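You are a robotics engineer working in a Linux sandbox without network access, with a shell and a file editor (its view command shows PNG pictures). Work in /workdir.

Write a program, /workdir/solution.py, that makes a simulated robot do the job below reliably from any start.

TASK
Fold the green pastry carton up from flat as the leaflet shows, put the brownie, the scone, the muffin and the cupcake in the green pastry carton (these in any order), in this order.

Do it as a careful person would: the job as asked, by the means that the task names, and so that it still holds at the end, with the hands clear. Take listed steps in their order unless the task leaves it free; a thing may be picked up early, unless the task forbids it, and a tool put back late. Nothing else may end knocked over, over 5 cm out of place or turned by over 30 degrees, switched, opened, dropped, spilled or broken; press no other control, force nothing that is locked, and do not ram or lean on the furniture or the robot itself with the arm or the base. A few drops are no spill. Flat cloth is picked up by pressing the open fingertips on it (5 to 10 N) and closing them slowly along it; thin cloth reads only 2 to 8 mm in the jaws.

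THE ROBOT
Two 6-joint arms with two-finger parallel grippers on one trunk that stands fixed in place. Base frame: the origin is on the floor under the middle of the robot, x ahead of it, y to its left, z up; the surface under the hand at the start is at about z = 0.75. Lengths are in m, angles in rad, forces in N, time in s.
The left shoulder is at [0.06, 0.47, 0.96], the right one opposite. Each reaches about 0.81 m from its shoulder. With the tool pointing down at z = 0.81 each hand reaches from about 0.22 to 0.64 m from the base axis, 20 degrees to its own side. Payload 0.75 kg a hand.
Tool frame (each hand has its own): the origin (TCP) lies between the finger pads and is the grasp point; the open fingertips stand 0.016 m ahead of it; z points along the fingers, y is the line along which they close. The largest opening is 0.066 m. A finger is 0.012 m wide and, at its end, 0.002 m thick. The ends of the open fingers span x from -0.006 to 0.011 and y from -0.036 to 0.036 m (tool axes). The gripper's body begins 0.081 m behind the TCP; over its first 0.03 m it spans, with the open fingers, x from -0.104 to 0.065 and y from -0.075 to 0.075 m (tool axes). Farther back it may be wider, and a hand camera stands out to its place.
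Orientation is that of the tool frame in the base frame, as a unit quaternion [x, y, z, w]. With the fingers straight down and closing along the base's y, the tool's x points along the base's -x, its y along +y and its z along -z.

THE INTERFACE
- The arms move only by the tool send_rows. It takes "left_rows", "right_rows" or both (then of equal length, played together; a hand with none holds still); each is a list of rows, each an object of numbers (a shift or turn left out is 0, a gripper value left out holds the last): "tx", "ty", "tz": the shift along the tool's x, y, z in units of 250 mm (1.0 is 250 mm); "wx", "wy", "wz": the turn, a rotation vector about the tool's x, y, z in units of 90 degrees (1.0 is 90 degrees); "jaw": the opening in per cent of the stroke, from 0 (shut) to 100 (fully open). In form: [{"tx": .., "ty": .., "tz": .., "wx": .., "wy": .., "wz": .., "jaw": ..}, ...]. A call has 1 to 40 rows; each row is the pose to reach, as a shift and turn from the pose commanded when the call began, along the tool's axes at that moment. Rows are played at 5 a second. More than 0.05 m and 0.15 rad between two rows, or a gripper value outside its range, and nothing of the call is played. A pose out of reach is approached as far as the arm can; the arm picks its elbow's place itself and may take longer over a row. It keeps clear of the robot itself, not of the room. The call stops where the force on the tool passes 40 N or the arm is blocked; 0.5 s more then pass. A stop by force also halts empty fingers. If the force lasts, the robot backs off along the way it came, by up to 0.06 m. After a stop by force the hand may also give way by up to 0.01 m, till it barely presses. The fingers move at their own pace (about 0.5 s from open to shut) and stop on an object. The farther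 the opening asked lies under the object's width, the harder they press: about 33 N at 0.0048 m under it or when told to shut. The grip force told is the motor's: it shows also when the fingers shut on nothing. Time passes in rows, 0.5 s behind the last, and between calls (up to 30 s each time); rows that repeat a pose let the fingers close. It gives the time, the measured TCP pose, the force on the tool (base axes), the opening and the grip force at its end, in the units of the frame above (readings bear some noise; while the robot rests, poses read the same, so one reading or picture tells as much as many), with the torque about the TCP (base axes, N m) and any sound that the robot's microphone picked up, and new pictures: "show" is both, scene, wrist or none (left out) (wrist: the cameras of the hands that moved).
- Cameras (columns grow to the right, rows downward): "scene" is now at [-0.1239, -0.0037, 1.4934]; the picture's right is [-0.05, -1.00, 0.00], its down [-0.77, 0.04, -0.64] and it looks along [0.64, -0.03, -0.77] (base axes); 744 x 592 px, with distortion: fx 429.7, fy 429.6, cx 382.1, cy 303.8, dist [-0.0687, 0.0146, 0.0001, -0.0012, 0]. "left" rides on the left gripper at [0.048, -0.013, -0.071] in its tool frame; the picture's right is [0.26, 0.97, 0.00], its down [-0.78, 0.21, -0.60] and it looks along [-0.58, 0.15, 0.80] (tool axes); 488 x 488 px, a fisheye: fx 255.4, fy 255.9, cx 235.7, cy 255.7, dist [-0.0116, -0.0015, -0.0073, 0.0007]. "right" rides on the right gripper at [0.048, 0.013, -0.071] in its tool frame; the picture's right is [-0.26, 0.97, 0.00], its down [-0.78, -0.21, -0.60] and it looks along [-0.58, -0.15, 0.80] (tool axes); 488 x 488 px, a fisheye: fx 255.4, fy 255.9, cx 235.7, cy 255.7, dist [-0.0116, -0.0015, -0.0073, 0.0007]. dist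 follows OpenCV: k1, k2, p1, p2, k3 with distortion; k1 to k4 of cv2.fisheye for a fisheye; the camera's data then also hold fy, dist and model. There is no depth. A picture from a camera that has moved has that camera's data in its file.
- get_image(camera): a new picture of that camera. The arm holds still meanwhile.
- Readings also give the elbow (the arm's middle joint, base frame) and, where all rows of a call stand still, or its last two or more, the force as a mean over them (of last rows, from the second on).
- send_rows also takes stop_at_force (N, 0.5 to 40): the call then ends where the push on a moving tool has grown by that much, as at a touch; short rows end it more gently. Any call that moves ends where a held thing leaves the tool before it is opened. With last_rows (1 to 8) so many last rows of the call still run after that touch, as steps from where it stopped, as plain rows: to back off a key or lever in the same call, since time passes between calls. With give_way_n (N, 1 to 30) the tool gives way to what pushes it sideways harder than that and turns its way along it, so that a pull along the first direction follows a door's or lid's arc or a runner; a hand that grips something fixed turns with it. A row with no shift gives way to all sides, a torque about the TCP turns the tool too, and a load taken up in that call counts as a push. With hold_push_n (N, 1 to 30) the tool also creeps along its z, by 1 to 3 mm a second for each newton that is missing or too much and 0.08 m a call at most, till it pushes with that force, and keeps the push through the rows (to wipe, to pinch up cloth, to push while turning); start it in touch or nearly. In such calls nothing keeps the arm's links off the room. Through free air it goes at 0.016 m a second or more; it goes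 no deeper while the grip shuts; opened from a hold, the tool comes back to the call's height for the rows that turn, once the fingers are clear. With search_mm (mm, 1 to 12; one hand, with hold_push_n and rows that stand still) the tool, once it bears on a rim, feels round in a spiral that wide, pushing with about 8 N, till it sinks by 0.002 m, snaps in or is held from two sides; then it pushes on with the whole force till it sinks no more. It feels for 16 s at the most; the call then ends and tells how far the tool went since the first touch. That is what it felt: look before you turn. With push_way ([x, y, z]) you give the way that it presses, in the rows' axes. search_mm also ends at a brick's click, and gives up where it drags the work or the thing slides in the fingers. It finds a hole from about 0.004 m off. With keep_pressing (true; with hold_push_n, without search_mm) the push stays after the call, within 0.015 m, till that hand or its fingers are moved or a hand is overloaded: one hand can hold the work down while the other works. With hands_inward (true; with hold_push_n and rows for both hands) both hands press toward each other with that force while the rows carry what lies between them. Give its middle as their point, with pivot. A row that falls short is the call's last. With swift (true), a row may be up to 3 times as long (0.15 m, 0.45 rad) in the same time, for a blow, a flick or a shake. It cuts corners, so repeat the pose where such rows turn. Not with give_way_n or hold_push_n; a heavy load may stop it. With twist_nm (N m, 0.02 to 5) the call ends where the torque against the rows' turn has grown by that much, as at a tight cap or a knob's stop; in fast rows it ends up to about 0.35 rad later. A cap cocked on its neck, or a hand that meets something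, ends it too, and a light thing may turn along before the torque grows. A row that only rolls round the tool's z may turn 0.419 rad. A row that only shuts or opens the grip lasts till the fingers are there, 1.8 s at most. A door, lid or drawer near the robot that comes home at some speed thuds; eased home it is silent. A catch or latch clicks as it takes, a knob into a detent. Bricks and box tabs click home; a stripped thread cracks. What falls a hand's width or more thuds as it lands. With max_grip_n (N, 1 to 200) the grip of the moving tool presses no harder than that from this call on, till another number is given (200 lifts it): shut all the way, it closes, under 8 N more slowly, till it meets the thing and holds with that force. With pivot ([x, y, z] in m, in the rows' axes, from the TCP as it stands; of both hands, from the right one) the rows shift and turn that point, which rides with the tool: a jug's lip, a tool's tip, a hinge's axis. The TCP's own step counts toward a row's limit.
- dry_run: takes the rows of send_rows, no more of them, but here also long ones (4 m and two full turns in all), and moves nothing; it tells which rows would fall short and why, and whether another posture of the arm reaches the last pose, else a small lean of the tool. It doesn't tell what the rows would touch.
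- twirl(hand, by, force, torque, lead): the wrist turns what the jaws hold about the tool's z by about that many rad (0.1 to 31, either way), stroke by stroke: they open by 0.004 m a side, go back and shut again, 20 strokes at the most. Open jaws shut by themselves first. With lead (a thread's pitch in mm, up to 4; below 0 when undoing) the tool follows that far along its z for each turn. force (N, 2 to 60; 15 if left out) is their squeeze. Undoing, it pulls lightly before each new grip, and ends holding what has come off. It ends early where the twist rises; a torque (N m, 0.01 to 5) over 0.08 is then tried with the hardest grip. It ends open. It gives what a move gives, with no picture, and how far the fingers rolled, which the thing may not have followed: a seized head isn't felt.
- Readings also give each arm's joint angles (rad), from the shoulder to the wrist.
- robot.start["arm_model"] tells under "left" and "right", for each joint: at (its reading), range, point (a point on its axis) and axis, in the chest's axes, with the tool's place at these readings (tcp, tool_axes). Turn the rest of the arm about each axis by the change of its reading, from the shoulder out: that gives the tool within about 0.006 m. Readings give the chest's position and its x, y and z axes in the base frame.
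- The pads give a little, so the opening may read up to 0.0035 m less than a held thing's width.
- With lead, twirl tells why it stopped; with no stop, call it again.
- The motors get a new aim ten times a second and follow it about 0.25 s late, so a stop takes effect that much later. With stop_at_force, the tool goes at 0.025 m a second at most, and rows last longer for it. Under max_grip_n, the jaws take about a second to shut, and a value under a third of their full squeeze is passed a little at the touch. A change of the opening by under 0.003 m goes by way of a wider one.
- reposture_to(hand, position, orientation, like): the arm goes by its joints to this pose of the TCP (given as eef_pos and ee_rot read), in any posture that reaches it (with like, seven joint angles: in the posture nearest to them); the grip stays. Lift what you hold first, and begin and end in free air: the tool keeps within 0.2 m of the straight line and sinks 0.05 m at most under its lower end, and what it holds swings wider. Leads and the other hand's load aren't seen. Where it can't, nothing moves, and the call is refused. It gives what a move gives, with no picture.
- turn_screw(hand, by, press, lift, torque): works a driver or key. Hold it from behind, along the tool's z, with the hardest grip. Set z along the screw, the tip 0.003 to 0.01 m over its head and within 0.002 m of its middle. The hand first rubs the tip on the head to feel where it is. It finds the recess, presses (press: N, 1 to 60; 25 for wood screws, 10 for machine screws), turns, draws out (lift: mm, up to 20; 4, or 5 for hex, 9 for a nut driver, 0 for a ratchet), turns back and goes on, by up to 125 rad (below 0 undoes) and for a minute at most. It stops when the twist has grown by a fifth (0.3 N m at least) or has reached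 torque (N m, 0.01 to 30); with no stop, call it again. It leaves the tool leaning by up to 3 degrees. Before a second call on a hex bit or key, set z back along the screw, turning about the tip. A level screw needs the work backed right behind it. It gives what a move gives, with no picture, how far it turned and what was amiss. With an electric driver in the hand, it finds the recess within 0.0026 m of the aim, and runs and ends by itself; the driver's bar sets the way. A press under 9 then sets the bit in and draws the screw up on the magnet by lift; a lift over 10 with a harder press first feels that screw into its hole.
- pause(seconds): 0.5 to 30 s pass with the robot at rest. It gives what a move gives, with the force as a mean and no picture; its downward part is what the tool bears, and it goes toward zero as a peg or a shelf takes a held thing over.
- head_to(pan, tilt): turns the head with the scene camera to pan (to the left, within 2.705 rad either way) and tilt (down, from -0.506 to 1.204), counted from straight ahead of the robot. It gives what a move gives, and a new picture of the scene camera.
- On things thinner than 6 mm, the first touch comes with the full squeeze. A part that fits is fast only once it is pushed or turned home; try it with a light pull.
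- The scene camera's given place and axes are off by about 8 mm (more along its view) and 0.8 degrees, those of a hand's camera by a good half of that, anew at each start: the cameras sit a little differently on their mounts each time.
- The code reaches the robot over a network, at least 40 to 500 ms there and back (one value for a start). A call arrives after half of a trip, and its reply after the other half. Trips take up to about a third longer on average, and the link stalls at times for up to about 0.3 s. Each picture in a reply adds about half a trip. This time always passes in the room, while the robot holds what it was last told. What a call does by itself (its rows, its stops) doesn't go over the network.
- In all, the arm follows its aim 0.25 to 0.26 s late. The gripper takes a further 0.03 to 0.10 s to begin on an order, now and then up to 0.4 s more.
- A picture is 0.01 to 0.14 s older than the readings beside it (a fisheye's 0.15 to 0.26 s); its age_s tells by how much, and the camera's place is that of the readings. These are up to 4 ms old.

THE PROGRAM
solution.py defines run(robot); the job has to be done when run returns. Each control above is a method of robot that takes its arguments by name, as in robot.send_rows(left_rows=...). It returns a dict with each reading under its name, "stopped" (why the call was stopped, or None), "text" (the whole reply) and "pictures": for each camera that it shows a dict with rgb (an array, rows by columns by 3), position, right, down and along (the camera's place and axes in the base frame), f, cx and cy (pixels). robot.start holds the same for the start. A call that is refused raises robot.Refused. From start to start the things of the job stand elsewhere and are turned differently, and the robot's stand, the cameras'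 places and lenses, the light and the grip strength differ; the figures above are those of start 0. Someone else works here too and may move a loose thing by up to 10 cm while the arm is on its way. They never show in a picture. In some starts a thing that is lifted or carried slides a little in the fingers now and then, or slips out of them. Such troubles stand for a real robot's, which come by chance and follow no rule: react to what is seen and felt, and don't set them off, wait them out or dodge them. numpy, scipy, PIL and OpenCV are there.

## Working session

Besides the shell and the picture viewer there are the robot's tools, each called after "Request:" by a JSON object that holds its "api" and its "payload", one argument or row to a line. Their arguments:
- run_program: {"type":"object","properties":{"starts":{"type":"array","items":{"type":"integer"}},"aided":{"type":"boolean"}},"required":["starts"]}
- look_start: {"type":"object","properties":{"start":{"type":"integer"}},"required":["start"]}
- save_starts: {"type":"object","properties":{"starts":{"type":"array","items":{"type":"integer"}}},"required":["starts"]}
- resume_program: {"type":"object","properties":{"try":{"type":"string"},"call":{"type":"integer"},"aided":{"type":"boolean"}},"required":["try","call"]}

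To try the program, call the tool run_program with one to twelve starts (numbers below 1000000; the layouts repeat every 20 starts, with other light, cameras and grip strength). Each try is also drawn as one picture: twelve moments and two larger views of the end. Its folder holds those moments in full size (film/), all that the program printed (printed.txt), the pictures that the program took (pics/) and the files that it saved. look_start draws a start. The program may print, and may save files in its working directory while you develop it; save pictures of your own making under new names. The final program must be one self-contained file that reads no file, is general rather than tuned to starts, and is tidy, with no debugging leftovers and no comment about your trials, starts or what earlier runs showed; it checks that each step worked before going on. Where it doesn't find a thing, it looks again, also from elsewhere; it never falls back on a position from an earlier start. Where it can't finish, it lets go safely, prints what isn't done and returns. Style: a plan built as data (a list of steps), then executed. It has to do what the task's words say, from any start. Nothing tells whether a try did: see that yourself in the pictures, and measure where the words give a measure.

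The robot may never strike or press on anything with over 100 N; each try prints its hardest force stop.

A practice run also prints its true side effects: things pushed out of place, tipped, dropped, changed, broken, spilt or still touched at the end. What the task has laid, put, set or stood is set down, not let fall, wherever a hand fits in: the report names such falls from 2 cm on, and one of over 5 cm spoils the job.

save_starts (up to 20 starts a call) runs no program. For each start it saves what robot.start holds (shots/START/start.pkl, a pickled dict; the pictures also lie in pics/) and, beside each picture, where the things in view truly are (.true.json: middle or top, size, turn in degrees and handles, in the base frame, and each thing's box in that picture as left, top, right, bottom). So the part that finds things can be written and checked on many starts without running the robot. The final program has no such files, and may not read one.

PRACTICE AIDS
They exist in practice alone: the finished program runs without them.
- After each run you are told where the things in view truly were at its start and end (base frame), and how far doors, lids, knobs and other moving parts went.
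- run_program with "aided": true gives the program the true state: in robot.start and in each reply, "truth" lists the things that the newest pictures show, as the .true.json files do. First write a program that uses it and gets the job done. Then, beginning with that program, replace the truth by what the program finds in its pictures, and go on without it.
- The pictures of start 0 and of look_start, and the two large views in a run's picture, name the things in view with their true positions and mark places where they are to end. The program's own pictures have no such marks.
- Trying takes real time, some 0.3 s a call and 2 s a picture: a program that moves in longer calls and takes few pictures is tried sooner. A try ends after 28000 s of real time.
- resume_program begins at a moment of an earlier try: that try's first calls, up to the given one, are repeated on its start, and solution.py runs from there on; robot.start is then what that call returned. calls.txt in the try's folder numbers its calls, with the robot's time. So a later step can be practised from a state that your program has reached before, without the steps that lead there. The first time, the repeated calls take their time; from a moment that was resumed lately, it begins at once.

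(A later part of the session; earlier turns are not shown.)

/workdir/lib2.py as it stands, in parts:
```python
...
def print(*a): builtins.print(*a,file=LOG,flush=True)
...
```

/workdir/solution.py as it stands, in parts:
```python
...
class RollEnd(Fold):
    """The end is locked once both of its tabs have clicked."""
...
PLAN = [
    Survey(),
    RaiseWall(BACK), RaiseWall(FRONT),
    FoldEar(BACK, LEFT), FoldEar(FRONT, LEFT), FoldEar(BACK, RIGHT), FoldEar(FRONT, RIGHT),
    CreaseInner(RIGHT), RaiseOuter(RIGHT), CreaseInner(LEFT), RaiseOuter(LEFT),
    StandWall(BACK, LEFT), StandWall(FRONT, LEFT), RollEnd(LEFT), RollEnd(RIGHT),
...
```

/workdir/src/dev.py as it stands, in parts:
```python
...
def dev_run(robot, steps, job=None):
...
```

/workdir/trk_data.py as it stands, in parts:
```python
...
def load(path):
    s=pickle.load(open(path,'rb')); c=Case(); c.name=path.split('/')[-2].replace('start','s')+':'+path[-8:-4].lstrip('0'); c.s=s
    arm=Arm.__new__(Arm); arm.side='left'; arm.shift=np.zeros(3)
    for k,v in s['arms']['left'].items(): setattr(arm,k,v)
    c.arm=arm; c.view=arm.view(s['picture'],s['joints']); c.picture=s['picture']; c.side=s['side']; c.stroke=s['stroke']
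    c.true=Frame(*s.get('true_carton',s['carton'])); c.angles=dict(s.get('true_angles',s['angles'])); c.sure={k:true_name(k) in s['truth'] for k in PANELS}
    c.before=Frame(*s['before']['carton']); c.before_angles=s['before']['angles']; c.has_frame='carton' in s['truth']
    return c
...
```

```bash
cd /workdir; wc -l runs/075_start412/calls.txt; sed -n '335,470p' runs/075_start412/calls.txt | cut -c1-170; ls runs/075_start412/pics | grep png | tr '\n' ' '
```

```text
622 runs/075_start412/calls.txt
335 942.7 s send_rows
336 944.5 s send_rows
337 946.3 s send_rows
338 947.8 s send_rows
339 949.5 s send_rows
340 951.0 s send_rows
341 952.4 s send_rows
342 953.8 s send_rows
343 956.9 s send_rows
344 959.7 s send_rows
345 963.9 s send_rows
346 965.5 s send_rows
347 967.3 s send_rows
348 969.0 s send_rows
349 970.8 s send_rows
350 972.6 s send_rows
351 974.4 s send_rows
352 977.1 s send_rows
353 978.9 s send_rows
354 980.2 s send_rows
355 982.0 s send_rows
356 983.4 s send_rows
357 984.8 s send_rows
358 986.5 s send_rows
359 988.0 s send_rows
360 989.4 s send_rows
361 990.7 s send_rows
362 993.9 s send_rows
363 996.6 s send_rows
364 1000.7 s send_rows
365 1002.2 s send_rows
366 1004.0 s send_rows
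367 1005.8 s send_rows
368 1007.5 s send_rows
369 1009.4 s send_rows
370 1011.2 s send_rows
371 1013.0 s send_rows
372 1014.8 s send_rows
373 1016.2 s send_rows
374 1018.0 s send_rows
375 1019.8 s send_rows
376 1021.2 s send_rows
377 1022.6 s send_rows
378 1024.0 s send_rows
379 1027.2 s send_rows
380 1030.0 s send_rows
381 1034.0 s send_rows
382 1038.2 s send_rows
383 1039.8 s send_rows
384 1043.0 s send_rows
385 1045.0 s send_rows
386 1047.0 s send_rows
387 1049.1 s send_rows
388 1050.8 s send_rows
389 1052.2 s send_rows
390 1053.8 s send_rows
391 1057.2 s send_rows
392 1061.7 s send_rows
393 1063.3 s send_rows
394 1065.2 s send_rows
395 1067.0 s send_rows
396 1068.7 s send_rows
397 1070.5 s send_rows
398 1072.4 s send_rows
399 1074.2 s send_rows
400 1076.0 s send_rows
401 1077.3 s send_rows
402 1079.1 s send_rows
403 1080.9 s send_rows
404 1082.3 s send_rows
405 1083.7 s send_rows
406 1085.1 s send_rows
407 1088.3 s send_rows
408 1091.1 s send_rows
409 1095.4 s send_rows
410 1100.6 s send_rows
411 1102.3 s send_rows
412 1106.2 s send_rows
413 1109.3 s send_rows
414 1113.3 s send_rows
415 1117.1 s send_rows
416 1118.7 s send_rows
417 1121.8 s send_rows
418 1124.0 s send_rows
419 1126.8 s send_rows
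420 1128.6 s send_rows
421 1129.9 s send_rows
422 1131.5 s send_rows
423 1134.9 s send_rows
424 1139.3 s send_rows
425 1140.8 s send_rows
426 1142.6 s send_rows
427 1144.4 s send_rows
428 1146.2 s send_rows
429 1148.6 s send_rows
430 1150.4 s send_rows
431 1156.8 s send_rows
432 1158.5 s send_rows
433 1159.9 s send_rows
434 1161.6 s send_rows
435 1163.0 s send_rows
436 1164.6 s send_rows
437 1167.4 s send_rows
438 1171.6 s send_rows
439 1173.4 s send_rows
440 1175.2 s send_rows
441 1177.0 s send_rows
442 1178.7 s send_rows
443 1180.9 s send_rows
444 1182.7 s send_rows
445 1184.4 s send_rows
446 1186.3 s send_rows
447 1187.7 s send_rows
448 1189.5 s send_rows
449 1190.9 s send_rows
450 1192.7 s send_rows
451 1194.0 s send_rows
452 1195.4 s send_rows
453 1196.7 s send_rows
454 1199.9 s send_rows
455 1202.6 s send_rows
456 1206.9 s send_rows
457 1212.3 s send_rows
458 1214.1 s send_rows
459 1219.3 s send_rows
460 1222.6 s send_rows
461 1226.6 s send_rows
462 1230.7 s send_rows
463 1232.3 s send_rows
464 1235.5 s send_rows
465 1237.8 s send_rows
466 1240.0 s send_rows
467 1242.2 s send_rows
468 1246.6 s send_rows
469 1249.7 s send_rows
470 1254.5 s send_rows
000_left.png 000_right.png 000_scene.png 003_scene.png 004_left.png 005_left.png 007_left.png 008_left.png 010_left.png 011_left.png 013_left.png 014_left.png 016_left.png 017_left.png 019_left.png 029_left.png 039_left.png 050_left.png 056_left.png 067_left.png 078_left.png 090_left.png 101_left.png 102_left.png 108_left.png 117_left.png 126_left.png 132_left.png 141_left.png 150_left.png 160_left.png 170_left.png 179_left.png 181_left.png 186_left.png 193_left.png 200_left.png 201_left.png 211_left.png 218_left.png 226_left.png 233_left.png 242_left.png 251_left.png 260_left.png 268_left.png 269_left.png 281_left.png 289_left.png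 296_left.png 305_left.png 316_left.png 327_left.png 337_left.png 344_left.png 352_left.png 359_left.png 375_left.png 376_left.png 397_left.png 416_left.png 434_left.png 435_left.png 445_left.png 463_left.png 464_left.png 469_left.png 479_left.png 493_left.png 512_left.png 513_left.png 518_left.png 527_left.png 542_left.png 560_left.png 561_left.png 566_left.png 574_left.png 586_left.png 594_left.png 599_left.png 608_left.png 620_left.png 625_left.png 634_left.png 644_left.png 649_left.png 657_left.png 666_left.png 684_left.png 
```

```bash
cd /workdir; python3 - <<'E'
from PIL import Image, ImageDraw
ns=[260,268,281,289,296,305,316,327,337,344,352,359,375,397,416,434,445,463,479,493]
W=380
im=Image.new('RGB',(W*5,W*4))
for i,n in enumerate(ns):
    p=Image.open(f'runs/075_start412/pics/{n:03d}_left.png').convert('RGB').crop((44,44,444,444)).resize((W,W))
    ImageDraw.Draw(p).text((4,4),str(n),fill=(255,255,0))
    im.paste(p,(W*(i%5),W*(i//5)))
im.save('m412.png')
E
grep -v send_rows runs/075_start412/calls.txt | sed -n 1,60p | tr '\n' ';'; cat build.sh; cat src/x3.py; cat src/x4.py src/x5.py | head -80; sed -n 1772,1900p solution.py
```

```text
1 2.0 s reposture_to;2 4.4 s reposture_to;3 6.1 s head_to;cd /workdir/src; sh ../b.sh $(ls [a-p]_*.py) dev.py "$@"
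def run(robot): dev_run(robot, PLAN)
def true_glance(job, su, sv, height):
    way = job.room.fit_in(job.carton, Way(vec(0, 100 * sv, 130), DOWN, STROKE))
    job.arm.hurry(job.carton, way, hold=1, grip=FULL_GRIP)
    spy = job.robot; f = spy.frame() or job.carton; a = {**job.angles, **spy.angles(spy.truth)}
    log('    at %.0f,%.0f,%.0f' % (f.x, f.y, f.yaw), show_angles(a), '')
    return Fit(f, vec(*a.values()), None, 1.0)
Job.glance = true_glance
def run(robot): dev_run(robot, [Survey(), CreaseInner(RIGHT), CreaseInner(LEFT)])
RaiseWall.ear_limit = 8
def run(robot): dev_run(robot, PLAN[:3])
class Job:
    """The robot, and what it knows of the table and the carton."""

    def __init__(self, robot):
        self.robot = robot
        self.arms = {side: Arm(robot, side) for side in SIDE}
        self.arm = self.arms["left"]
        self.carton, self.angles, self.room = None, dict.fromkeys(PANELS, 0.0), None
        self.viewed, self.head, self.head_shift = None, None, np.zeros(6)
        self.flat = {("wall", BACK), ("wall", FRONT)}
        self.pastries, self.held = {pastry.name: replace(pastry) for pastry in PASTRIES}, None

    def park(self, side):
        arm = self.arms[side]
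        if np.linalg.norm(arm.pose(BASE)[0] - PARKED[side].place) < 30:
            return
        try:
            if arm.calibrated:
                return arm.hurry(BASE, PARKED[side])
        except Halt:
            pass
        arm.reposture(BASE, PARKED[side])

    def use(self, side):
        """The arm on a side, calibrated and with the other one out of its way."""
        arm = self.arms[side]
        self.park("left" if side == "right" else "right")
        if not arm.calibrated:
            arm.shift = self.calibrate(arm, sight_finished, vec(0, -40, 20)).origin - self.carton.origin
        self.viewed = self.viewed if arm is self.arm else None
        return arm

    def find_flat(self):
        """The blank in a picture of the scene camera."""
        for self.head in ((0.0, 0.7), (0.35, 0.8), (-0.2, 0.9)):
            view, cues = self.scene_view()
            blank, score = find_blank(view, cues, Frame(380, 200), (160, 240), range(-60, 61, 3))
            if score > 0.55:
                return view, cues, blank
        raise Unfinished("the flat carton is not to be seen")

    def calibrate(self, arm, sight, target):
        """Looks at the carton from many sides, which tells where the fingertips truly are. Returns its frame."""
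        carton, sightings, sign = self.carton, [], SIDE[arm.side]
        for yaw, azimuth, lean, distance in CALIBRATION_VIEWS:
            axes = turn(np.cross(heading(azimuth * sign), UP), lean) @ turn(UP, yaw * sign) @ DOWN
            sighted = CAMERA_SEAT + CAMERA_LOOK / np.linalg.norm(CAMERA_LOOK) * distance
            place = target - axes @ (sighted * (1, sign, 1))
            frame = Frame(carton.x, carton.y)
            way = self.room.fit_in(frame, Way(vec(*place[:2], max(place[2], 104)), axes, STROKE), arm.side)
            try:
                arm.hurry(frame, way, hold=2, show="wrist")
            except Halt:
                continue
            view, cues = self.hand_view(arm)
            fit = sight(view, cues, carton)
            if fit.share > (0.5 if len(sightings) > 4 else 0.42):
                sightings.append(Sighting(view.picture, arm.joints, fit.carton.from_base(fit.view.place),
                                          fit.carton.axes.T @ fit.view.axes))
                carton = fit_arm(arm, sightings, fit.carton)
        if len(sightings) < 4:
            raise Unfinished(f"the {arm.side} hand's camera does not see the carton well")
        arm.calibrated = True
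        return carton

    @property
    def shape(self):
        return vec(*self.angles.values())

    def hand_view(self, arm):
        """The picture that came with an arm's last move."""
        picture = arm.reply["pictures"][arm.side]
        view = arm.view(picture, arm.joints)
        cues = Cues(picture, arm.side).hide_front(view, STAND_EDGE + self.room.near)
        if arm.width < STROKE - 6:
            place, axes = arm.pose(BASE)
            for sign in (1, -1):
                cues.hide(view, BASE.to_base(place + finger_points(arm.width, sign) @ axes.T))
        return view, cues

    def scene_view(self):
        """A picture of the whole table, with the arms out of the way."""
        for side in ("right", "left"):
            self.park(side)
        picture = self.robot.head_to(pan=self.head[0], tilt=self.head[1])["pictures"]["scene"]
        self.viewed = None
        return View(picture).shifted(self.head_shift), Cues(picture)

    def glance(self, su, sv, height):
        """Looks down on one side of the carton, and fits the carton to the picture."""
        facing = {(BACK, 0): -180, (FRONT, 0): 0, (0, LEFT): -90, (0, RIGHT): 90}[su, sv]
        for share in (1, 0.9, 0.8, 0.7, 0.5):
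            axes = turn(UP, facing * share) @ DOWN
            way = self.room.fit_in(self.carton, Way(vec(85 * su, 130 * sv, height) - axes @ CAMERA_SEAT, axes, STROKE))
            joints = self.arm.joints_for(self.carton, way)
            if joints is not None and -0.6 < joints[5] * np.sign(-facing) < 2.8:
                break
        self.arm.hurry(self.carton, way, hold=2, show="wrist", grip=FULL_GRIP)
        return sight_folding(*self.hand_view(self.arm), self.carton, self.shape, (su, sv), self.flat)

    def look(self, su, sv):
        """Brings what is known of the carton up to date. Where it isn't seen well, looks again from elsewhere."""
        if self.viewed == (su, sv):
            return
        for height, enough, from_head in ((200, 0.48, False), (240, 0.44, False), (200, 0.38, True), (220, 0.3, False)):
            if from_head:
                self.relocate(locate(*self.scene_view(), self.carton, [self.shape], 200, range(-60, 61, 3)))
            try:
                fit = self.glance(su, sv, height)
            except Halt:
                continue
            if fit.share > enough:
                moved = np.linalg.norm(fit.carton.origin - self.carton.origin)
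                self.angles, self.viewed = dict(zip(PANELS, fit.angles)), (su, sv)
                self.relocate(fit.carton)
                if moved < 45:
                    return
        if self.viewed != (su, sv):
            raise Unfinished("the carton is not to be seen")

    def relocate(self, carton):
        """Notes where the carton now is, with what is in it."""
        for pastry in self.packed():
            pastry.frame = Frame(*carton.to_base(self.carton.from_base(pastry.frame.origin))[:2],
                                 pastry.frame.yaw + carton.yaw - self.carton.yaw)
        self.carton = carton

    def card(self):
        return [panel_corners(self.shape)]
```

View /workdir/m412.png

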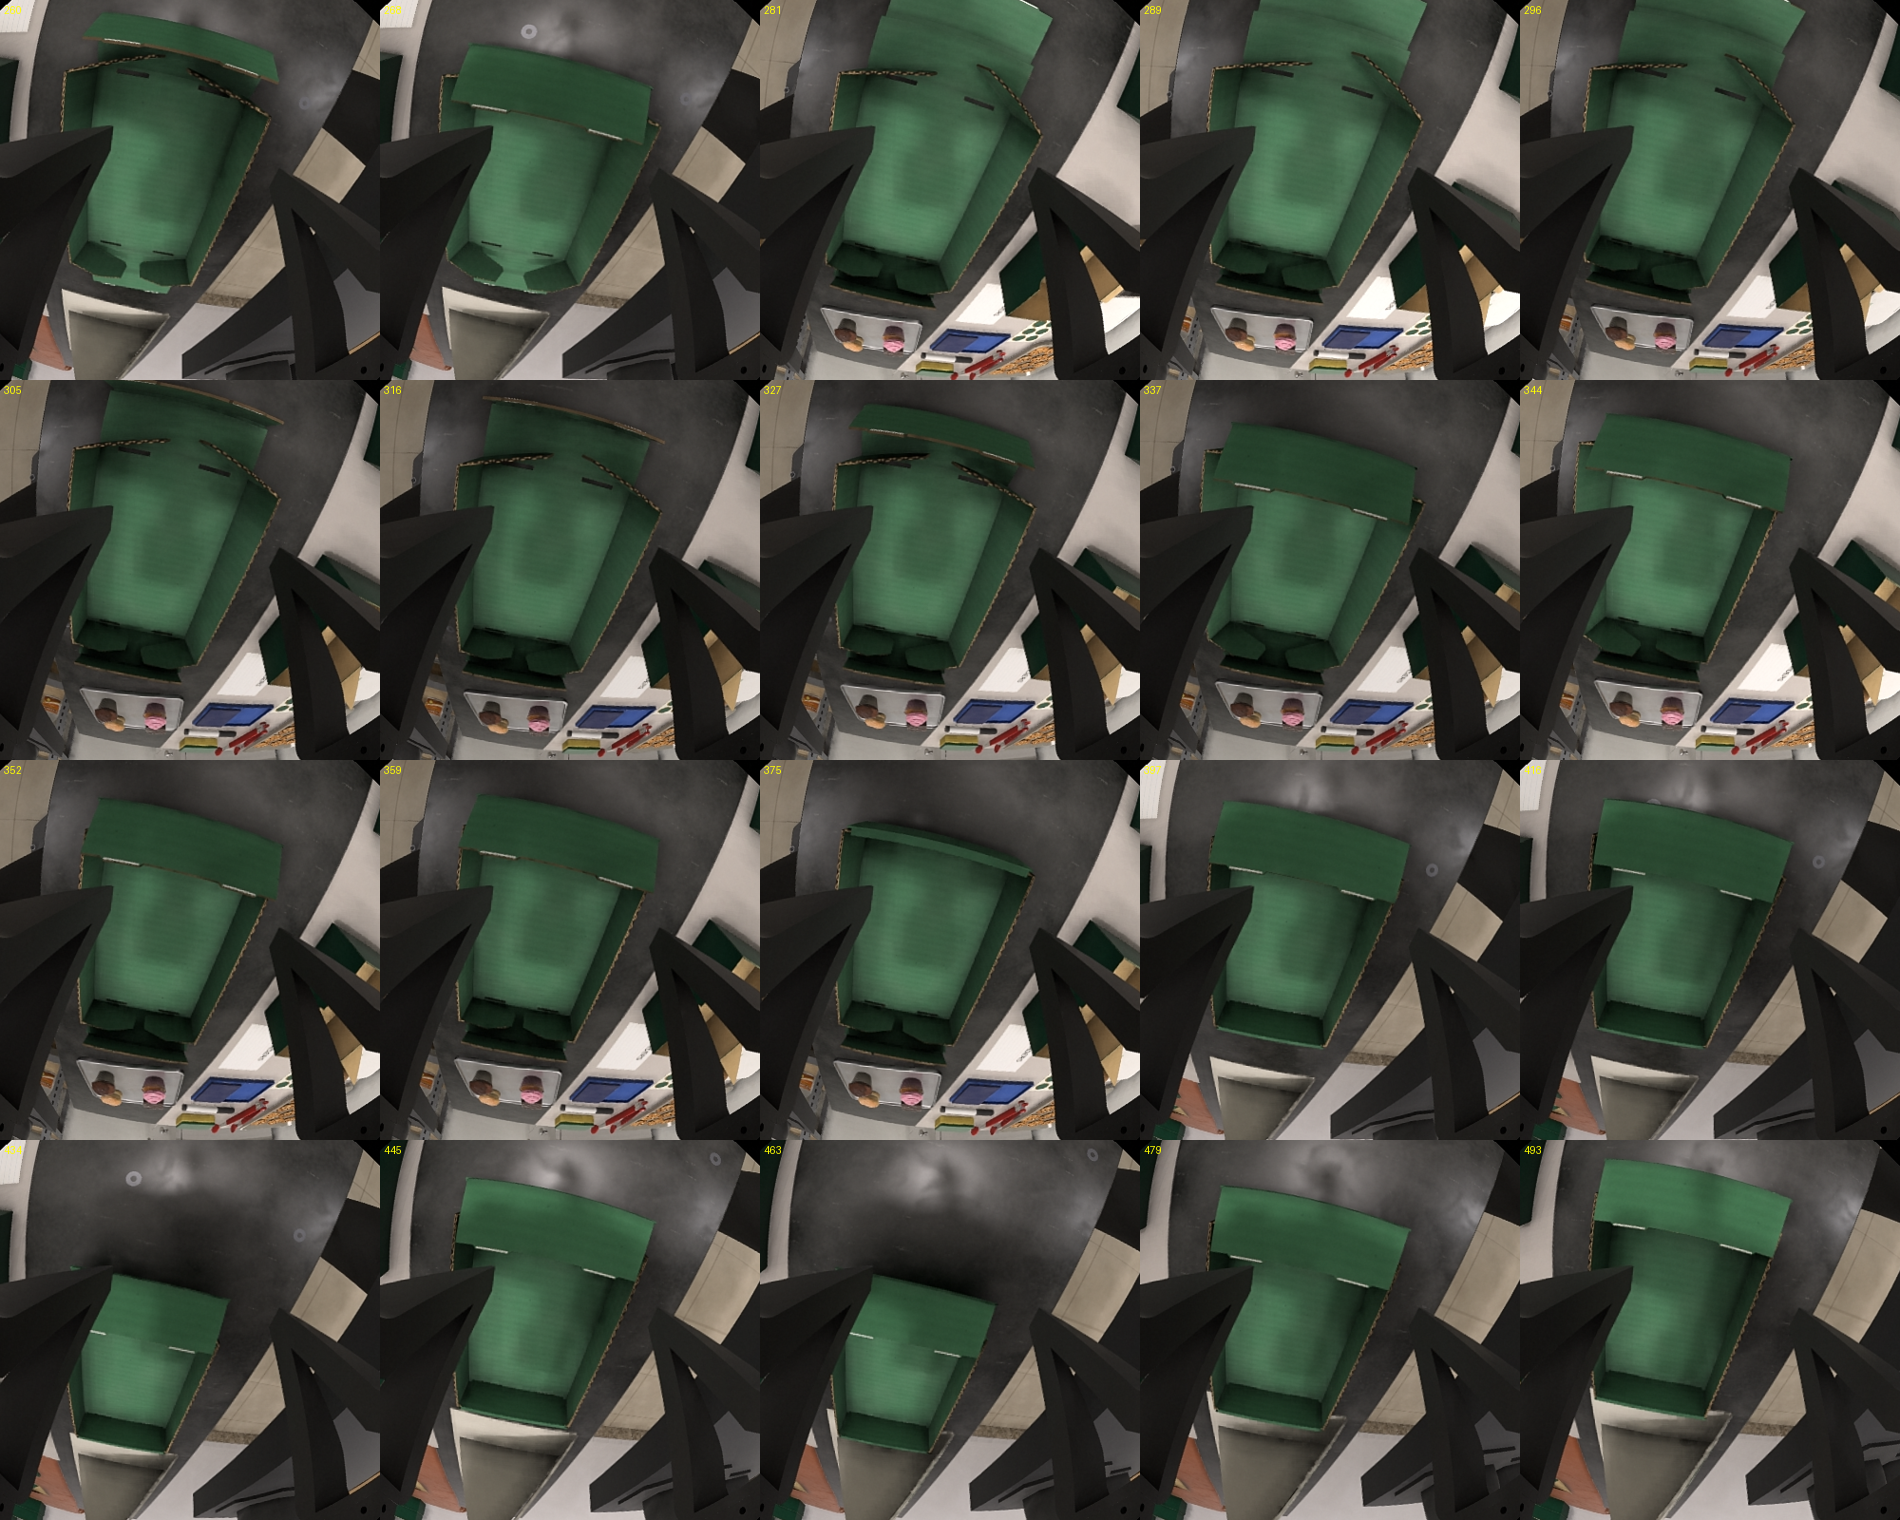

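```bash
cd /workdir; cat src/dev.py; cut -c1-200 src/xr.py | head -30; cat b.sh; ls -t *.py *.sh | head; sed -n 1900,2022p solution.py; sed -n 2338,2372p solution.py
```

```text
# ---- development aids
import builtins, pickle, time, traceback, os
np.set_printoptions(suppress=True, linewidth=200, precision=1)
LOG = open('log.txt', 'w'); FINE = open('fine.txt', 'w')
def log(*a): builtins.print(*a, file=LOG, flush=True); fine(*a)
def fine(*a): builtins.print(*a, file=FINE, flush=True)
def things(r): return {x['name'].replace('green pastry ', ''): x for x in (r.get('truth') or [])}
def true_name(key):
    fb = {1: 'back', -1: 'front'}; lr = {1: 'left', -1: 'right'}
    if key[0] == 'wall': return 'carton %s wall' % fb[key[1]]
    if key[0] == 'ear': return 'carton %s %s ear' % (lr[key[2]], fb[key[1]])
    return 'carton %s %s' % (lr[key[1]], {'outer': 'outer wall', 'top': 'wall top', 'inner': 'inner wall'}[key[0]])
def true_frame(T):
    c = T.get('carton')
    if c is None: return None
    P, Q = [vec(0, 0)], [np.array(c['centre'][:2]) * 1e3]; yaws = [wrap(c['yaw'] + 90, 180)]
    for key, p in ((('wall', 1), (61, 0)), (('wall', -1), (-61, 0)), (('outer', 1), (0, 100.8)), (('outer', -1), (0, -100.8))):
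        t = T.get(true_name(key))
        if t: P.append(vec(*p)); Q.append(np.array(t['pivot'][:2]) * 1e3); yaws.append(wrap(atan2(t['axis'][1], t['axis'][0]) + 90 * (key[0] == 'wall'), 180))
    P, Q = np.array(P), np.array(Q)
    f = least_squares(lambda x: np.r_[((P @ turn(UP, x[2])[:2, :2].T + x[:2] - Q) / 0.3).ravel(), (np.array(yaws[:2]) - x[2]) / 0.3], [*Q[0], yaws[0]])
    return Frame(*f.x)
def show_angles(a):
    g = lambda *k: '/'.join('?' if a.get(x) is None else '%.0f' % a[x] for x in k)
    return 'W %s L e%s o%s R e%s o%s' % (g(('wall', 1), ('wall', -1)), *[s for sv in (1, -1) for s in (g(('ear', 1, sv), ('ear', -1, sv)), g(('outer', sv), ('top', sv), ('inner', sv)))])
class Spy:
    """wraps the robot: counts calls, logs"""
    def __init__(s, robot):
        s.robot = robot; s.start = robot.start; s.Refused = robot.Refused; s.calls = 0; s.last = robot.start; s.truth = things(robot.start); s.fresh = s.truth; s.t0 = time.time(); s.job = None; s.map = None
    def angles(s, T=None):
        T = s.fresh if T is None else T
        return {k: T[true_name(k)]['now'] for k in PANELS if true_name(k) in T}
    def frame(s):
        f = true_frame(s.fresh)
        if f is None or s.map is None: return f
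        t0, c0 = s.map
        return Frame(*c0.to_base(t0.from_base(f.origin))[:2], f.yaw + c0.yaw - t0.yaw)
    def __getattr__(s, name):
        def call(**k):
            s.calls += 1
            try: r = getattr(s.robot, name)(**k)
            except s.Refused as e: log('REFUSED', name, str(e)[:300]); raise
            if 'time_s' in r: s.last = r
            s.fresh = things(r); s.truth.update(s.fresh)
            extra = [l for l in r['text'].split('\n') if not (l.startswith(('left_', 'right_', 'time_s', 'chest', 'head', 'truth', 'stops so far')) or 'joints allow' in l)]
            if extra: (log if 'heard' in str(extra) or 'reach' in str(extra) else fine)('  TEXT #%d' % s.calls, [e[:160] for e in extra])
            j = s.job
            side = 'right' if 'right_rows' in k else 'left'
            if j and j.carton and name == 'send_rows':
                arm = j.arms[side]; old = arm.reply; arm.reply = r
                p, R = arm.pose(j.carton); w = arm.width; f = s.frame()
                d = '' if f is None else 'c%.0f,%.0f,%.0f' % (*j.carton.from_base(f.origin)[:2], f.yaw - j.carton.yaw)
                fine('   #%d n%d t%.0f' % (s.calls, len(k[side + '_rows']), r['time_s']), p - R[:, 1] * w / 2, p + R[:, 1] * w / 2, 'w%.1f g%.0f F%s' % (w, r[side + '_gripper_force'], ','.join('%.0f' % x for x in arm.force)), show_angles(s.angles()), d)
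                arm.reply = old
            return r
        return call
def brief(stroke):
    if isinstance(stroke, Lever): return ('Unbend' * isinstance(stroke, Unbend)) + 'Lever(%.0f,%.0f az%.0f gap%.0f a%.0f r%.0f f%s p%.0f)' % (*stroke.hinge, stroke.azimuth, stroke.gap, stroke.angle, stroke.roll_to, stroke.fold_to and round(stroke.fold_to), stroke.pitch)
    if hasattr(stroke, 'target'): return '%s(%.0f,%.0f,%.0f %s)' % (type(stroke).__name__, stroke.target.x, stroke.target.y, stroke.target.yaw, getattr(stroke, 'su', ''))
    return type(stroke).__name__
_perform = Job.perform
def perform(job, stroke):
    log(' #%d t%.0f' % (job.robot.calls, job.robot.last['time_s']), brief(stroke), 'slack %.0f' % job.slack(stroke))
    job.last_stroke = brief(stroke)
    return _perform(job, stroke)
_init = Halt.__init__
def halt_init(self, *a): _init(self, *a); log('  HALT', str(a[0])[:60])
Halt.__init__ = halt_init
Job.perform = perform
def save_state(job, tag, **more):
    spy = job.robot
    state = dict(calls=spy.calls, carton=(job.carton.x, job.carton.y, job.carton.yaw), angles=dict(job.angles), room=(job.room.back, job.room.left, job.room.right, job.room.near), head=job.head, head_shift=job.head_shift, pastries={n: (p.frame and (p.frame.x, p.frame.y, p.frame.yaw), p.foot) for n, p in job.pastries.items()},
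                 arms={k: {n: getattr(a, n) for n in ('offsets', 'tip', 'mount', 'bias', 'drift', 'aim', 'jaw', 'command', 'shift', 'calibrated')} for k, a in job.arms.items()},
                 map=spy.map and [(f.x, f.y, f.yaw) for f in spy.map], truth=spy.fresh, known=dict(spy.truth), stroke=getattr(job, 'last_stroke', None), **more)
    pickle.dump(state, open('%s_%04d.pkl' % (tag, spy.calls), 'wb'))
_glance = Job.glance
def glance(job, su, sv, height):
    spy = job.robot; before = dict(carton=(job.carton.x, job.carton.y, job.carton.yaw), angles=dict(job.angles))
    fit = _glance(job, su, sv, height)
    f, true, seen = spy.frame(), spy.angles(), dict(zip(PANELS, fit.angles))
    note = 'fit%.2f' % fit.share
    if f is not None:
        d = fit.carton.from_base(f.origin)
        if np.abs(d).max() > 2: note += ' OFF%.0f,%.0f' % (d[0], d[1])
    for k, a in true.items():
        if k[0] in ('wall', 'outer') and abs(a - seen[k]) > 4 or k[0] == 'ear' and abs(a - seen[k]) > 8 and a < 85: note += ' %s%s=%.0f' % (k[0][0].upper(), ''.join('%+d' % i for i in k[1:]), a)
        if k[0] == 'inner' and ('top', k[1]) in true and abs(crease_of(true, k[1]) - crease_of(seen, k[1])) > 11: note += ' C%+d=%.0f' % (k[1], crease_of(true, k[1]))
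    log('    at %.0f,%.0f,%.0f' % (fit.carton.x, fit.carton.y, fit.carton.yaw), show_angles(seen), note)
    old = job.carton, job.angles; job.carton, job.angles = fit.carton, seen
    save_state(job, 'look', picture=job.arm.reply['pictures']['left'], joints=job.arm.joints, side=(su, sv), before=before, **(dict(true_carton=(f.x, f.y, f.yaw), true_angles={**seen, **true}) if f else {}))
    job.carton, job.angles = old
    return fit
Job.glance = glance
def true_rel(job, name):
    T = job.robot.truth; f = true_frame(T)
    if f is None or name not in T: return ''
    t = T[name]; return 'true%s %s foot%.0f tilt%s' % ('' if name in job.robot.fresh else '?', f.from_base(np.array(t['centre']) * 1e3)[:2].round(), t['foot_top_z'][0] * 1e3 - TABLE, t.get('tilt'))
def spied(owner, name, note, tag=None):
    inner = getattr(owner, name) if owner else globals()[name]
    def outer(*a, **k):
        try: r = inner(*a, **k)
        except Halt: r = 'HALT'; raise
        finally:
            job = JOBS[0]
            try:
                log(' #%d t%.0f' % (job.robot.calls, job.robot.last['time_s']), name, note(job, locals().get('r'), *a))
                if tag and len(a) > 1 and isinstance(a[1], Arm): save_state(job, tag, picture=a[1].reply['pictures'][a[1].side], joints=a[1].joints, hand=a[1].side, name=getattr(a[2], 'name', None), width=a[1].width)
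                elif tag: save_state(job, tag)
            except Exception: log(traceback.format_exc())
        return r
    setattr(owner, name, outer) if owner else globals().update({name: outer})
JOBS = []
def rel(job, p): return '%s %s %s' % (p.name, p.frame and job.carton.from_base(p.frame.origin)[:2].round(), true_rel(job, p.name))
def one_dec(r): return round(r, 1) if isinstance(r, float) else r
spied(Job, 'find_close', lambda j, r, _, arm, p: '%s %s %s' % (arm.side, one_dec(r), rel(j, p)), 'close')
spied(Job, 'find_carton_past', lambda j, r, _, arm, p: '%s w%.1f g%.1f' % (one_dec(r), arm.width, arm.squeeze), 'past')
spied(Job, 'find_pastries', lambda j, r, _: '%s carton %.0f,%.0f,%.0f ' % (r, j.carton.x, j.carton.y, j.carton.yaw) + '; '.join(rel(j, p) for p in j.pastries.values()), 'scene')
spied(Job, 'calibrate', lambda j, r, _, arm, *a: '%s %s %s at %s' % (arm.side, arm.offsets / DEG, arm.mount[:3], r and vec(r.x, r.y, r.yaw)))
spied(None, 'take', lambda j, r, arm, p, yaw, lean, lift: '%s %s yaw%.0f lean%d w%.1f g%.1f' % (r or '', arm.side, yaw, lean, arm.width, arm.squeeze))
spied(None, 'set_down', lambda j, r, arm, p, yaw, lean, *more: '%s yaw%.0f at %s' % (r, yaw, j.carton.from_base(p.frame.origin)[:2]))
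for name_ in ('sight_blank', 'sight_finished'):
    def wrap_(inner):
        def outer(*a):
            fit = inner(*a); fine('   sight %.2f' % fit.share); SHARES.append(round(fit.share * 100)); return fit
        return outer
    globals()[name_] = wrap_(globals()[name_])
SHARES = []
def dev_run(robot, steps, job=None):
    spy = job.robot if job else Spy(robot)
    job = spy.job = job or Job(spy); JOBS.append(job)
    for step in steps:
        log('==', step.text, '#%d t%.0f real %.0f' % (spy.calls, spy.last['time_s'], time.time() - spy.t0))
        try: step.carry_out(job)
        except (Unfinished, Halt) as e: log('FAILED', repr(e)); break
        except Exception: log(traceback.format_exc()); break
        if SHARES: log('  shares', *SHARES); SHARES.clear()
        if isinstance(step, Survey):
            f = true_frame(spy.fresh)
            if f: spy.map = (f, job.carton)
            log('  cal', job.arm.offsets / DEG, job.arm.mount[:3], 'carton %.1f %.1f %.1f' % (job.carton.x, job.carton.y, job.carton.yaw), f and 'true %.1f %.1f %.1f' % (f.x, f.y, f.yaw), 'room %.0f %.0f %.0f %.0f' % (job.room.back, job.room.left, job.room.right, job.room.near))
    log('end #%d t%.0f real %.0f' % (spy.calls, spy.last['time_s'], time.time() - spy.t0))
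def resumed(robot):
    import base64
    s = pickle.loads(base64.b64decode(STATE)); spy = Spy(robot); spy.calls = s['calls']; job = spy.job = Job(spy)
    spy.truth.update(s['known']); spy.fresh = s['truth']
    spy.map = s['map'] and tuple(Frame(*f) for f in s['map'])
    job.carton, job.angles, job.room, job.viewed = Frame(*s['carton']), s['angles'], Room(*s['room']), s.get('side')
    job.flat = {k for k in job.flat if job.angles[k] < 5}
    job.head, job.head_shift, job.arm.calibrated = s.get('head', (0.0, 0.7)), s.get('head_shift', vec(12, 23, 0, 0, 0, 0)), True
    for n, (f, foot) in s.get('pastries', {}).items(): job.pastries[n].frame, job.pastries[n].foot = f and Frame(*f), foot
    for k, a in s['arms'].items():
        for n, v in a.items(): setattr(job.arms[k], n, v)
    return job
def go_on(robot, steps): dev_run(robot, steps, resumed(robot))
STATE='gASVWSQAAAAAAAB9lCiMBWNhbGxzlEt2jAZjYXJ0b26UR0BypzTh6yrgR0Bw+8DBecJeR8AjdUi+F48Hh5SMBmFuZ2xlc5R9lCiMBHdhbGyUSwGGlIwWbnVtcHkuX2NvcmUubXVsdGlhcnJheZSMBnNjYWxhcpSTlIwFbnVtcHmUjAVkdHlwZZSTlIwCZjiUi

def run(robot):
    job = resumed(robot); arm = job.arm; arm.resume()
    p, R = arm.pose(BASE); arm.reposture(BASE, Way(p + 5 * UP, R))
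    job.carton = true_frame(job.robot.fresh) or job.carton
    step = RaiseWall(BACK); step.most = 5
    dev_run(robot, [step], job)
cd /workdir/src && cat "$@" > ../solution.py && cd .. && python3 -c "import ast;ast.parse(open('solution.py').read())"
solution.py
t35.py
t34.py
t33.py
t6.py
t31.py
t32.py
t30.py
t23.py
t25.py
        return [panel_corners(self.shape)]

    def slack(self, stroke, frame=None):
        return self.room.slack(frame or self.carton, stroke.envelope(), (0, 0))[0]

    def perform(self, stroke):
        """Returns whether the stroke ran to its end."""
        self.viewed = None
        stop = stroke.perform(self.arm, self.carton)
        if stop and "robot's body" in stop:
            self.room.near += 8
        return not stop

    def make_room(self, strokes, insist):
        """Returns the stroke that has the most room, or slides the carton to where one has and returns None."""
        strokes = with_leans(strokes)
        best = max(strokes, key=lambda stroke: min(self.slack(stroke), 25) - 0.9 * abs(getattr(stroke, "pitch", 0)))
        stands = any(self.angles["wall", su] > 44 for su in (FRONT, BACK))
        frame = Frame(self.carton.x, self.carton.y, 0 if stands else self.carton.yaw)
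        askew = abs(frame.yaw - self.carton.yaw)
        well_placed = frame.x - 80 > self.room.back - Room.DEPTH and askew < 12
        if self.slack(best) > (-8 if insist else 2) and (insist or well_placed):
            return best
        shift = self.roomiest(frame, strokes)[0]
        if np.linalg.norm(shift) < 6 and askew < 4:
            return best
        self.slide(Frame(frame.x + shift[0], frame.y + shift[1], frame.yaw))
        return None

    def roomiest(self, frame, strokes):
        """The shift of the carton that suits one of the strokes best, and the slack that it gives."""
        options = [self.room.best_shift(frame, stroke.envelope(), 30, self.card()) for stroke in strokes]
        return max(options, key=lambda option: min(option[1], 12) - 0.05 * np.linalg.norm(option[0]))

    def slide(self, target):
        """Moves the carton by a wall that stands, or else by its floor."""
        carries = [Carry(target, su, self.angles["wall", su]) for su in (FRONT, BACK) if self.angles["wall", su] > 44]
        carries = [(min(self.slack(carry), self.slack(carry, target), 10), carry) for carry in carries]
        slack, stroke = max(carries, key=lambda pair: pair[0], default=(-100, None))
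        if slack < -8:
            target = Frame(target.x, target.y, self.carton.yaw)
            stroke = Drag(target)
        if self.perform(stroke):
            self.relocate(target)

    def let_go(self, arm):
        """Puts back what a hand still holds, then opens it and raises it."""
        for _ in range(3):
            try:
                if arm.holding and arm.width > 24 and arm.pose(BASE)[0][2] > self.held[0].tips + 14:
                    pastry, yaw, lean = self.held
                    arm.hurry(pastry.ground, pastry.grasp(yaw, lean, lift=max(60, arm.pose(BASE)[0][2] - pastry.tips)))
                    set_down(arm, pastry, yaw, lean, insist=True)
                else:
                    release(arm)
                return
            except Halt:
                continue

    def stand_back(self):
        for side, arm in self.arms.items():
            if arm.holding:
                self.let_go(arm)
            try:
                self.park(side)
            except Halt:
                continue

    def packed(self):
        return [pastry for pastry in self.pastries.values() if pastry.inside]

    def note(self, pastry, frame):
        """Notes where a pastry was seen."""
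        u, v, _ = self.carton.from_base(frame.origin)
        pastry.frame, pastry.foot = frame, CARD if abs(u) < 50 and abs(v) < 84 else PLATTER_FLOOR

    def find_pastries(self):
        """Looks at the whole table. A small change in the carton's place is put down to the head's camera."""
        view, cues = self.scene_view()
        seen = locate(view, cues, self.carton, [FINISHED], 150, range(-45, 46, 3))
        error = self.carton.origin - seen.origin
        if np.linalg.norm(error) < 16 and abs(seen.yaw - self.carton.yaw) < 7:
            view = view.shifted(vec(*error, 0, 0, 0))
        else:
            self.relocate(seen)
        missing = []
        for name, found in spot_all(view, cues, list(self.pastries.values()), self.room).items():
            if found.score > 0.35:
                self.note(self.pastries[name], found.frame)
            else:
                missing.append(name)
        return missing

    def find_close(self, arm, pastry):
        """Finds a pastry in the hand's last picture, and returns by how much it was off."""
        view, cues = self.hand_view(arm)
        image, before = tints(view, cues, pastry.frame), pastry.frame
        for reach in (30, 55):
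            found = spot(view, cues, image, pastry, before, reach)
            if found.score > 0.45:
                self.note(pastry, found.frame)
                return np.linalg.norm(found.frame.origin - before.origin)
        raise Halt(f"the {pastry.name} is not where it was")

    def find_carton_past(self, arm, held):
        """Finds the carton in the picture of a hand that holds a pastry, and returns by how much it was off."""
        view, cues = self.hand_view(arm)
        place = arm.pose(BASE)[0]
        cues.hide(view, BASE.to_base(place + held.hull() * (1.15, 1.15, 1) - UP * held.tips))
        for pastry in self.packed():
            cues.hide(view, pastry.ground.to_base(pastry.hull() + UP * pastry.foot))
        fit, before = sight_finished(view, cues, self.carton, 1.5, 0.3), self.carton
        off = np.linalg.norm(fit.carton.origin - before.origin) + abs(fit.carton.yaw - before.yaw)
        if fit.share < (0.24 if off < 10 else 0.36):
            return None
        self.relocate(fit.carton)
        return off


# ------------------------------------------------------------------- steps

NAMES = {(BACK, 0): "back", (FRONT, 0): "front", (0, LEFT): "left", (0, RIGHT): "right"}

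class Inspect:
    text = "check that all pastries are in the carton"

    def carry_out(self, job):
        for _ in range(3):
            job.find_pastries()
            loose = [name for name, pastry in job.pastries.items() if not pastry.inside]
            if not loose:
                return
            for name in loose:
                Pack(name).carry_out(job)
        raise Unfinished(f"the {loose[0]} does not stay in")


PLAN = [
    Survey(),
    RaiseWall(BACK), RaiseWall(FRONT),
    FoldEar(BACK, LEFT), FoldEar(FRONT, LEFT), FoldEar(BACK, RIGHT), FoldEar(FRONT, RIGHT),
    CreaseInner(RIGHT), RaiseOuter(RIGHT), CreaseInner(LEFT), RaiseOuter(LEFT),
    StandWall(BACK, LEFT), StandWall(FRONT, LEFT), RollEnd(LEFT), RollEnd(RIGHT),
    BringCarton(), Pack("cupcake"), Pack("muffin"), Pack("scone"), Pack("brownie"), Inspect(),
]


def run(robot):
    job = Job(robot)
    for index, step in enumerate(PLAN):
        try:
            step.carry_out(job)
        except (Unfinished, Halt, robot.Refused) as trouble:
            job.stand_back()
            print(f"Could not {step.text}: {trouble}.")
            print("Not done: " + "; ".join(later.text for later in PLAN[index:]) + ".")
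            return
    print("The carton is folded and the four pastries are in it.")
```

```bash
cd /workdir; python3 - <<'E'
import json
for n in (344,352,359,375,376,397,416,434,435,445,463):
    j=json.load(open(f'runs/075_start412/pics/{n:03d}_left.json'))
    print(n,{k:v for k,v in j.items() if k in('position','time_s','age_s','call')}, list(j.keys()) if n==344 else '')
E
sed -n '285,345p' runs/075_start412/calls.txt | tr '\n' ';' | sed 's/send_rows//g'; ls runs/075_start412/film; sed -n 1170,1210p solution.py
```

```text
344 {'position': [0.3542, 0.2784, 0.9511], 'age_s': 0.243} ['position', 'right', 'down', 'along', 'f', 'cx', 'cy', 'fy', 'dist', 'model', 'age_s']
352 {'position': [0.3492, 0.2831, 0.9513], 'age_s': 0.246} 
359 {'position': [0.3545, 0.2802, 0.9541], 'age_s': 0.22} 
375 {'position': [0.3559, 0.2792, 0.9514], 'age_s': 0.225} 
376 {'position': [0.366, 0.0186, 0.9521], 'age_s': 0.244} 
397 {'position': [0.366, 0.0212, 0.9485], 'age_s': 0.233} 
416 {'position': [0.3676, 0.0303, 0.9467], 'age_s': 0.225} 
434 {'position': [0.3668, 0.0357, 0.9476], 'age_s': 0.243} 
435 {'position': [0.3708, 0.1155, 0.9944], 'age_s': 0.245} 
445 {'position': [0.3698, 0.1169, 0.9472], 'age_s': 0.247} 
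463 {'position': [0.3694, 0.1207, 0.9487], 'age_s': 0.236} 
285 819.9 s ;286 824.5 s ;287 827.4 s ;288 831.1 s ;289 832.9 s ;290 835.9 s ;291 837.7 s ;292 839.5 s ;293 843.6 s ;294 845.8 s ;295 849.4 s ;296 851.2 s ;297 854.2 s ;298 856.1 s ;299 857.9 s ;300 862.1 s ;301 864.2 s ;302 868.2 s ;303 870.1 s ;304 873.0 s ;305 874.8 s ;306 876.4 s ;307 880.3 s ;308 882.5 s ;309 886.7 s ;310 888.4 s ;311 890.2 s ;312 891.9 s ;313 893.7 s ;314 896.0 s ;315 897.8 s ;316 900.2 s ;317 902.0 s ;318 903.6 s ;319 905.9 s ;320 907.7 s ;321 909.6 s ;322 912.8 s ;323 915.5 s ;324 921.2 s ;325 925.8 s ;326 927.4 s ;327 929.2 s ;328 930.9 s ;329 932.7 s ;330 934.5 s ;331 936.4 s ;332 938.1 s ;333 939.6 s ;334 941.4 s ;335 942.7 s ;336 944.5 s ;337 946.3 s ;338 947.8 s ;339 949.5 s ;340 951.0 s ;341 952.4 s ;342 953.8 s ;343 956.9 s ;344 959.7 s ;345 963.9 s ;00_0s.png
01_54s.png
02_98s.png
03_162s.png
04_258s.png
05_407s.png
06_556s.png
07_768s.png
08_951s.png
09_1173s.png
10_1370s.png
11_1653s.png
class Stroke:
    """A run of moves of one hand in the carton's frame. Its envelope is the ways that need the most room."""

    def perform(self, arm, carton):
        """Returns why the stroke ended early, or None."""
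        self.arm, self.carton = arm, carton
        try:
            self.run()
        except Halt as halt:
            self.let_go()
            return str(halt)
        return None

    def play(self, ways, **options):
        self.arm.follow(self.carton, ways, **options)

    def approach(self, way):
        """Comes down to a way from above."""
        high = way.place + UP * max(8, SAFE - way.place[2])
        self.arm.hurry(self.carton, way._replace(place=high), grip=FULL_GRIP)
        self.arm.move(self.carton, way.place, step=15, hold=1)

    def leave(self, ways):
        """Plays the last ways and then rises straight up."""
        last = ways[-1]
        heights = np.linspace(last.place[2], SAFE, 2 + int(max(0, SAFE - last.place[2]) / 18))[1:]
        rise = [Way(vec(*last.place[:2], z), last.axes, last.gap) for z in heights if z > last.place[2]]
        self.play(ways + rise, grip=FULL_GRIP)

    def let_go(self):
        """After a stop: opens away from the lower finger, then rises."""
        (finger, across), width = self.arm.lower_finger(self.carton), self.arm.width
        axes = self.arm.pose(self.carton)[1]
        for steps in (((1, 5), (2, 12), (3, 20), (5, 28)), ((10, 28), (22, 28)), ((45, 28), (68, 28), (SAFE, 28))):
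            gaps = [(lift, min(STROKE, width + wider)) for lift, wider in steps]
            try:
                self.play([Way(finger + across * gap / 2 + UP * lift, axes, gap) for lift, gap in gaps], grip=FULL_GRIP)
            except Halt:
                continue
```

```bash
cd /workdir; cat > src/x6.py <<'E'
RollEnd.most = 2
def run(robot): dev_run(robot, PLAN[:15])
E
sh build.sh x6.py; tail -3 solution.py
```

```text
def go_on(robot, steps): dev_run(robot, steps, resumed(robot))
RollEnd.most = 2
def run(robot): dev_run(robot, PLAN[:15])
```

Request:
{"api": "run_program", "payload": {
  "starts": [412],
  "aided": true
}}

```text
start 412: the program ran to its end; ended at 1005 s after 361 calls; force stops 3, the hardest at 44 N; side effects: none; picture: runs/076_start412/film.png
truly, at the start (base frame, m): green pastry carton middle [0.384, 0.145, 0.751], turned -85.0 degrees; brownie middle [0.436, -0.225, 0.767], turned -79.0 degrees; green pastry carton inside top [0.388, 0.146, 0.752], turned -85.0 degrees; scone middle [0.347, -0.241, 0.77], turned -69.0 degrees; muffin middle [0.331, -0.153, 0.776], turned -64.0 degrees; cupcake middle [0.419, -0.136, 0.78], turned -74.0 degrees; green pastry carton front wall middle [0.303, 0.138, 0.751], turned to 0.0 degrees (shut 90.0, open 0.0); green pastry carton right front ear middle [0.316, 0.014, 0.751], turned to 0.0 degrees (shut 90.0, open 0.0); green pastry carton right outer wall middle [0.396, 0.024, 0.751], turned to 0.0 degrees (shut 90.0, open 0.0); green pastry carton right wall top middle [0.398, 0.001, 0.751], turned to 0.0 degrees (shut 90.0, open 0.0); green pastry carton right inner wall middle [0.4, -0.022, 0.751], turned to 0.0 degrees (shut 90.0, open 0.0); green pastry carton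 back wall middle [0.466, 0.153, 0.751], turned to -0.0 degrees (shut 90.0, open 0.0); green pastry carton right back ear middle [0.476, 0.029, 0.751], turned to 0.0 degrees (shut 90.0, open 0.0); green pastry carton left front ear middle [0.292, 0.262, 0.751], turned to 0.0 degrees (shut 90.0, open 0.0); green pastry carton left outer wall middle [0.373, 0.267, 0.751], turned to 0.0 degrees (shut 90.0, open 0.0); steel platter middle [0.383, -0.189, 0.755], turned -79.0 degrees
truly, at the end (base frame, m): green pastry carton middle [0.371, 0.161, 0.751], turned -98.0 degrees; brownie middle [0.436, -0.225, 0.767], turned -79.0 degrees; green pastry carton inside top [0.375, 0.161, 0.752], turned -98.0 degrees; scone middle [0.347, -0.241, 0.77], turned -69.0 degrees; muffin middle [0.331, -0.153, 0.776], turned -64.0 degrees; cupcake middle [0.419, -0.136, 0.78], turned -74.0 degrees; green pastry carton right wall top middle [0.356, 0.064, 0.793], turned to 90.3 degrees (shut 90.0, open 0.0); green pastry carton right outer wall middle [0.356, 0.062, 0.772], turned to 89.3 degrees (shut 90.0, open 0.0); green pastry carton front wall middle [0.309, 0.171, 0.772], turned to 85.2 degrees (shut 90.0, open 0.0); green pastry carton back wall middle [0.433, 0.152, 0.772], turned to 86.1 degrees (shut 90.0, open 0.0); green pastry carton left wall top middle [0.385, 0.259, 0.793], turned to 88.5 degrees (shut 90.0, open 0.0); green pastry carton left inner wall middle [0.385, 0.256, 0.773], turned to 90.5 degrees (shut 90.0, open 0.0); green pastry carton left front ear middle [0.349, 0.264, 0.773], turned to 89.5 degrees (shut 90.0, open 0.0); green pastry carton left back ear middle [0.421, 0.254, 0.772], turned to 89.5 degrees (shut 90.0, open 0.0); order card middle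 [0.55, 0.0, 0.75], turned -88.0 degrees; open cake box middle [0.578, 0.155, 0.784], turned -94.0 degrees
truly, parts that move: green pastry carton front wall turns from 90 (shut) to 0 (open) degrees: 0 at the start, 0 to 153.4 on the way, 85.2 at the end; green pastry carton right front ear turns from 90 (shut) to 0 (open) degrees: 0 at the start, -27 to 143.6 on the way, 89.5 at the end; green pastry carton right outer wall turns from 90 (shut) to 0 (open) degrees: 0 at the start, -0.1 to 112.8 on the way, 89.3 at the end; green pastry carton right wall top turns from 90 (shut) to 0 (open) degrees: 0 at the start, 0 to 91.9 on the way, 90.3 at the end; green pastry carton right inner wall turns from 90 (shut) to 0 (open) degrees: 0 at the start, -0.1 to 109.9 on the way, 88.8 at the end; green pastry carton back wall turns from 90 (shut) to 0 (open) degrees: -0 at the start, -0 to 153.2 on the way, 86.1 at the end; green pastry carton right back ear turns from 90 (shut) to 0 (open) degrees: 0 at the start, -33.2 to 143.6 on the way, 89.5 at the end; green pastry carton left front ear turns from 90 (shut) to 0 (open) degrees: 0 at the start, -26.9 to 156.6 on the way, 89.5 at the end
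```

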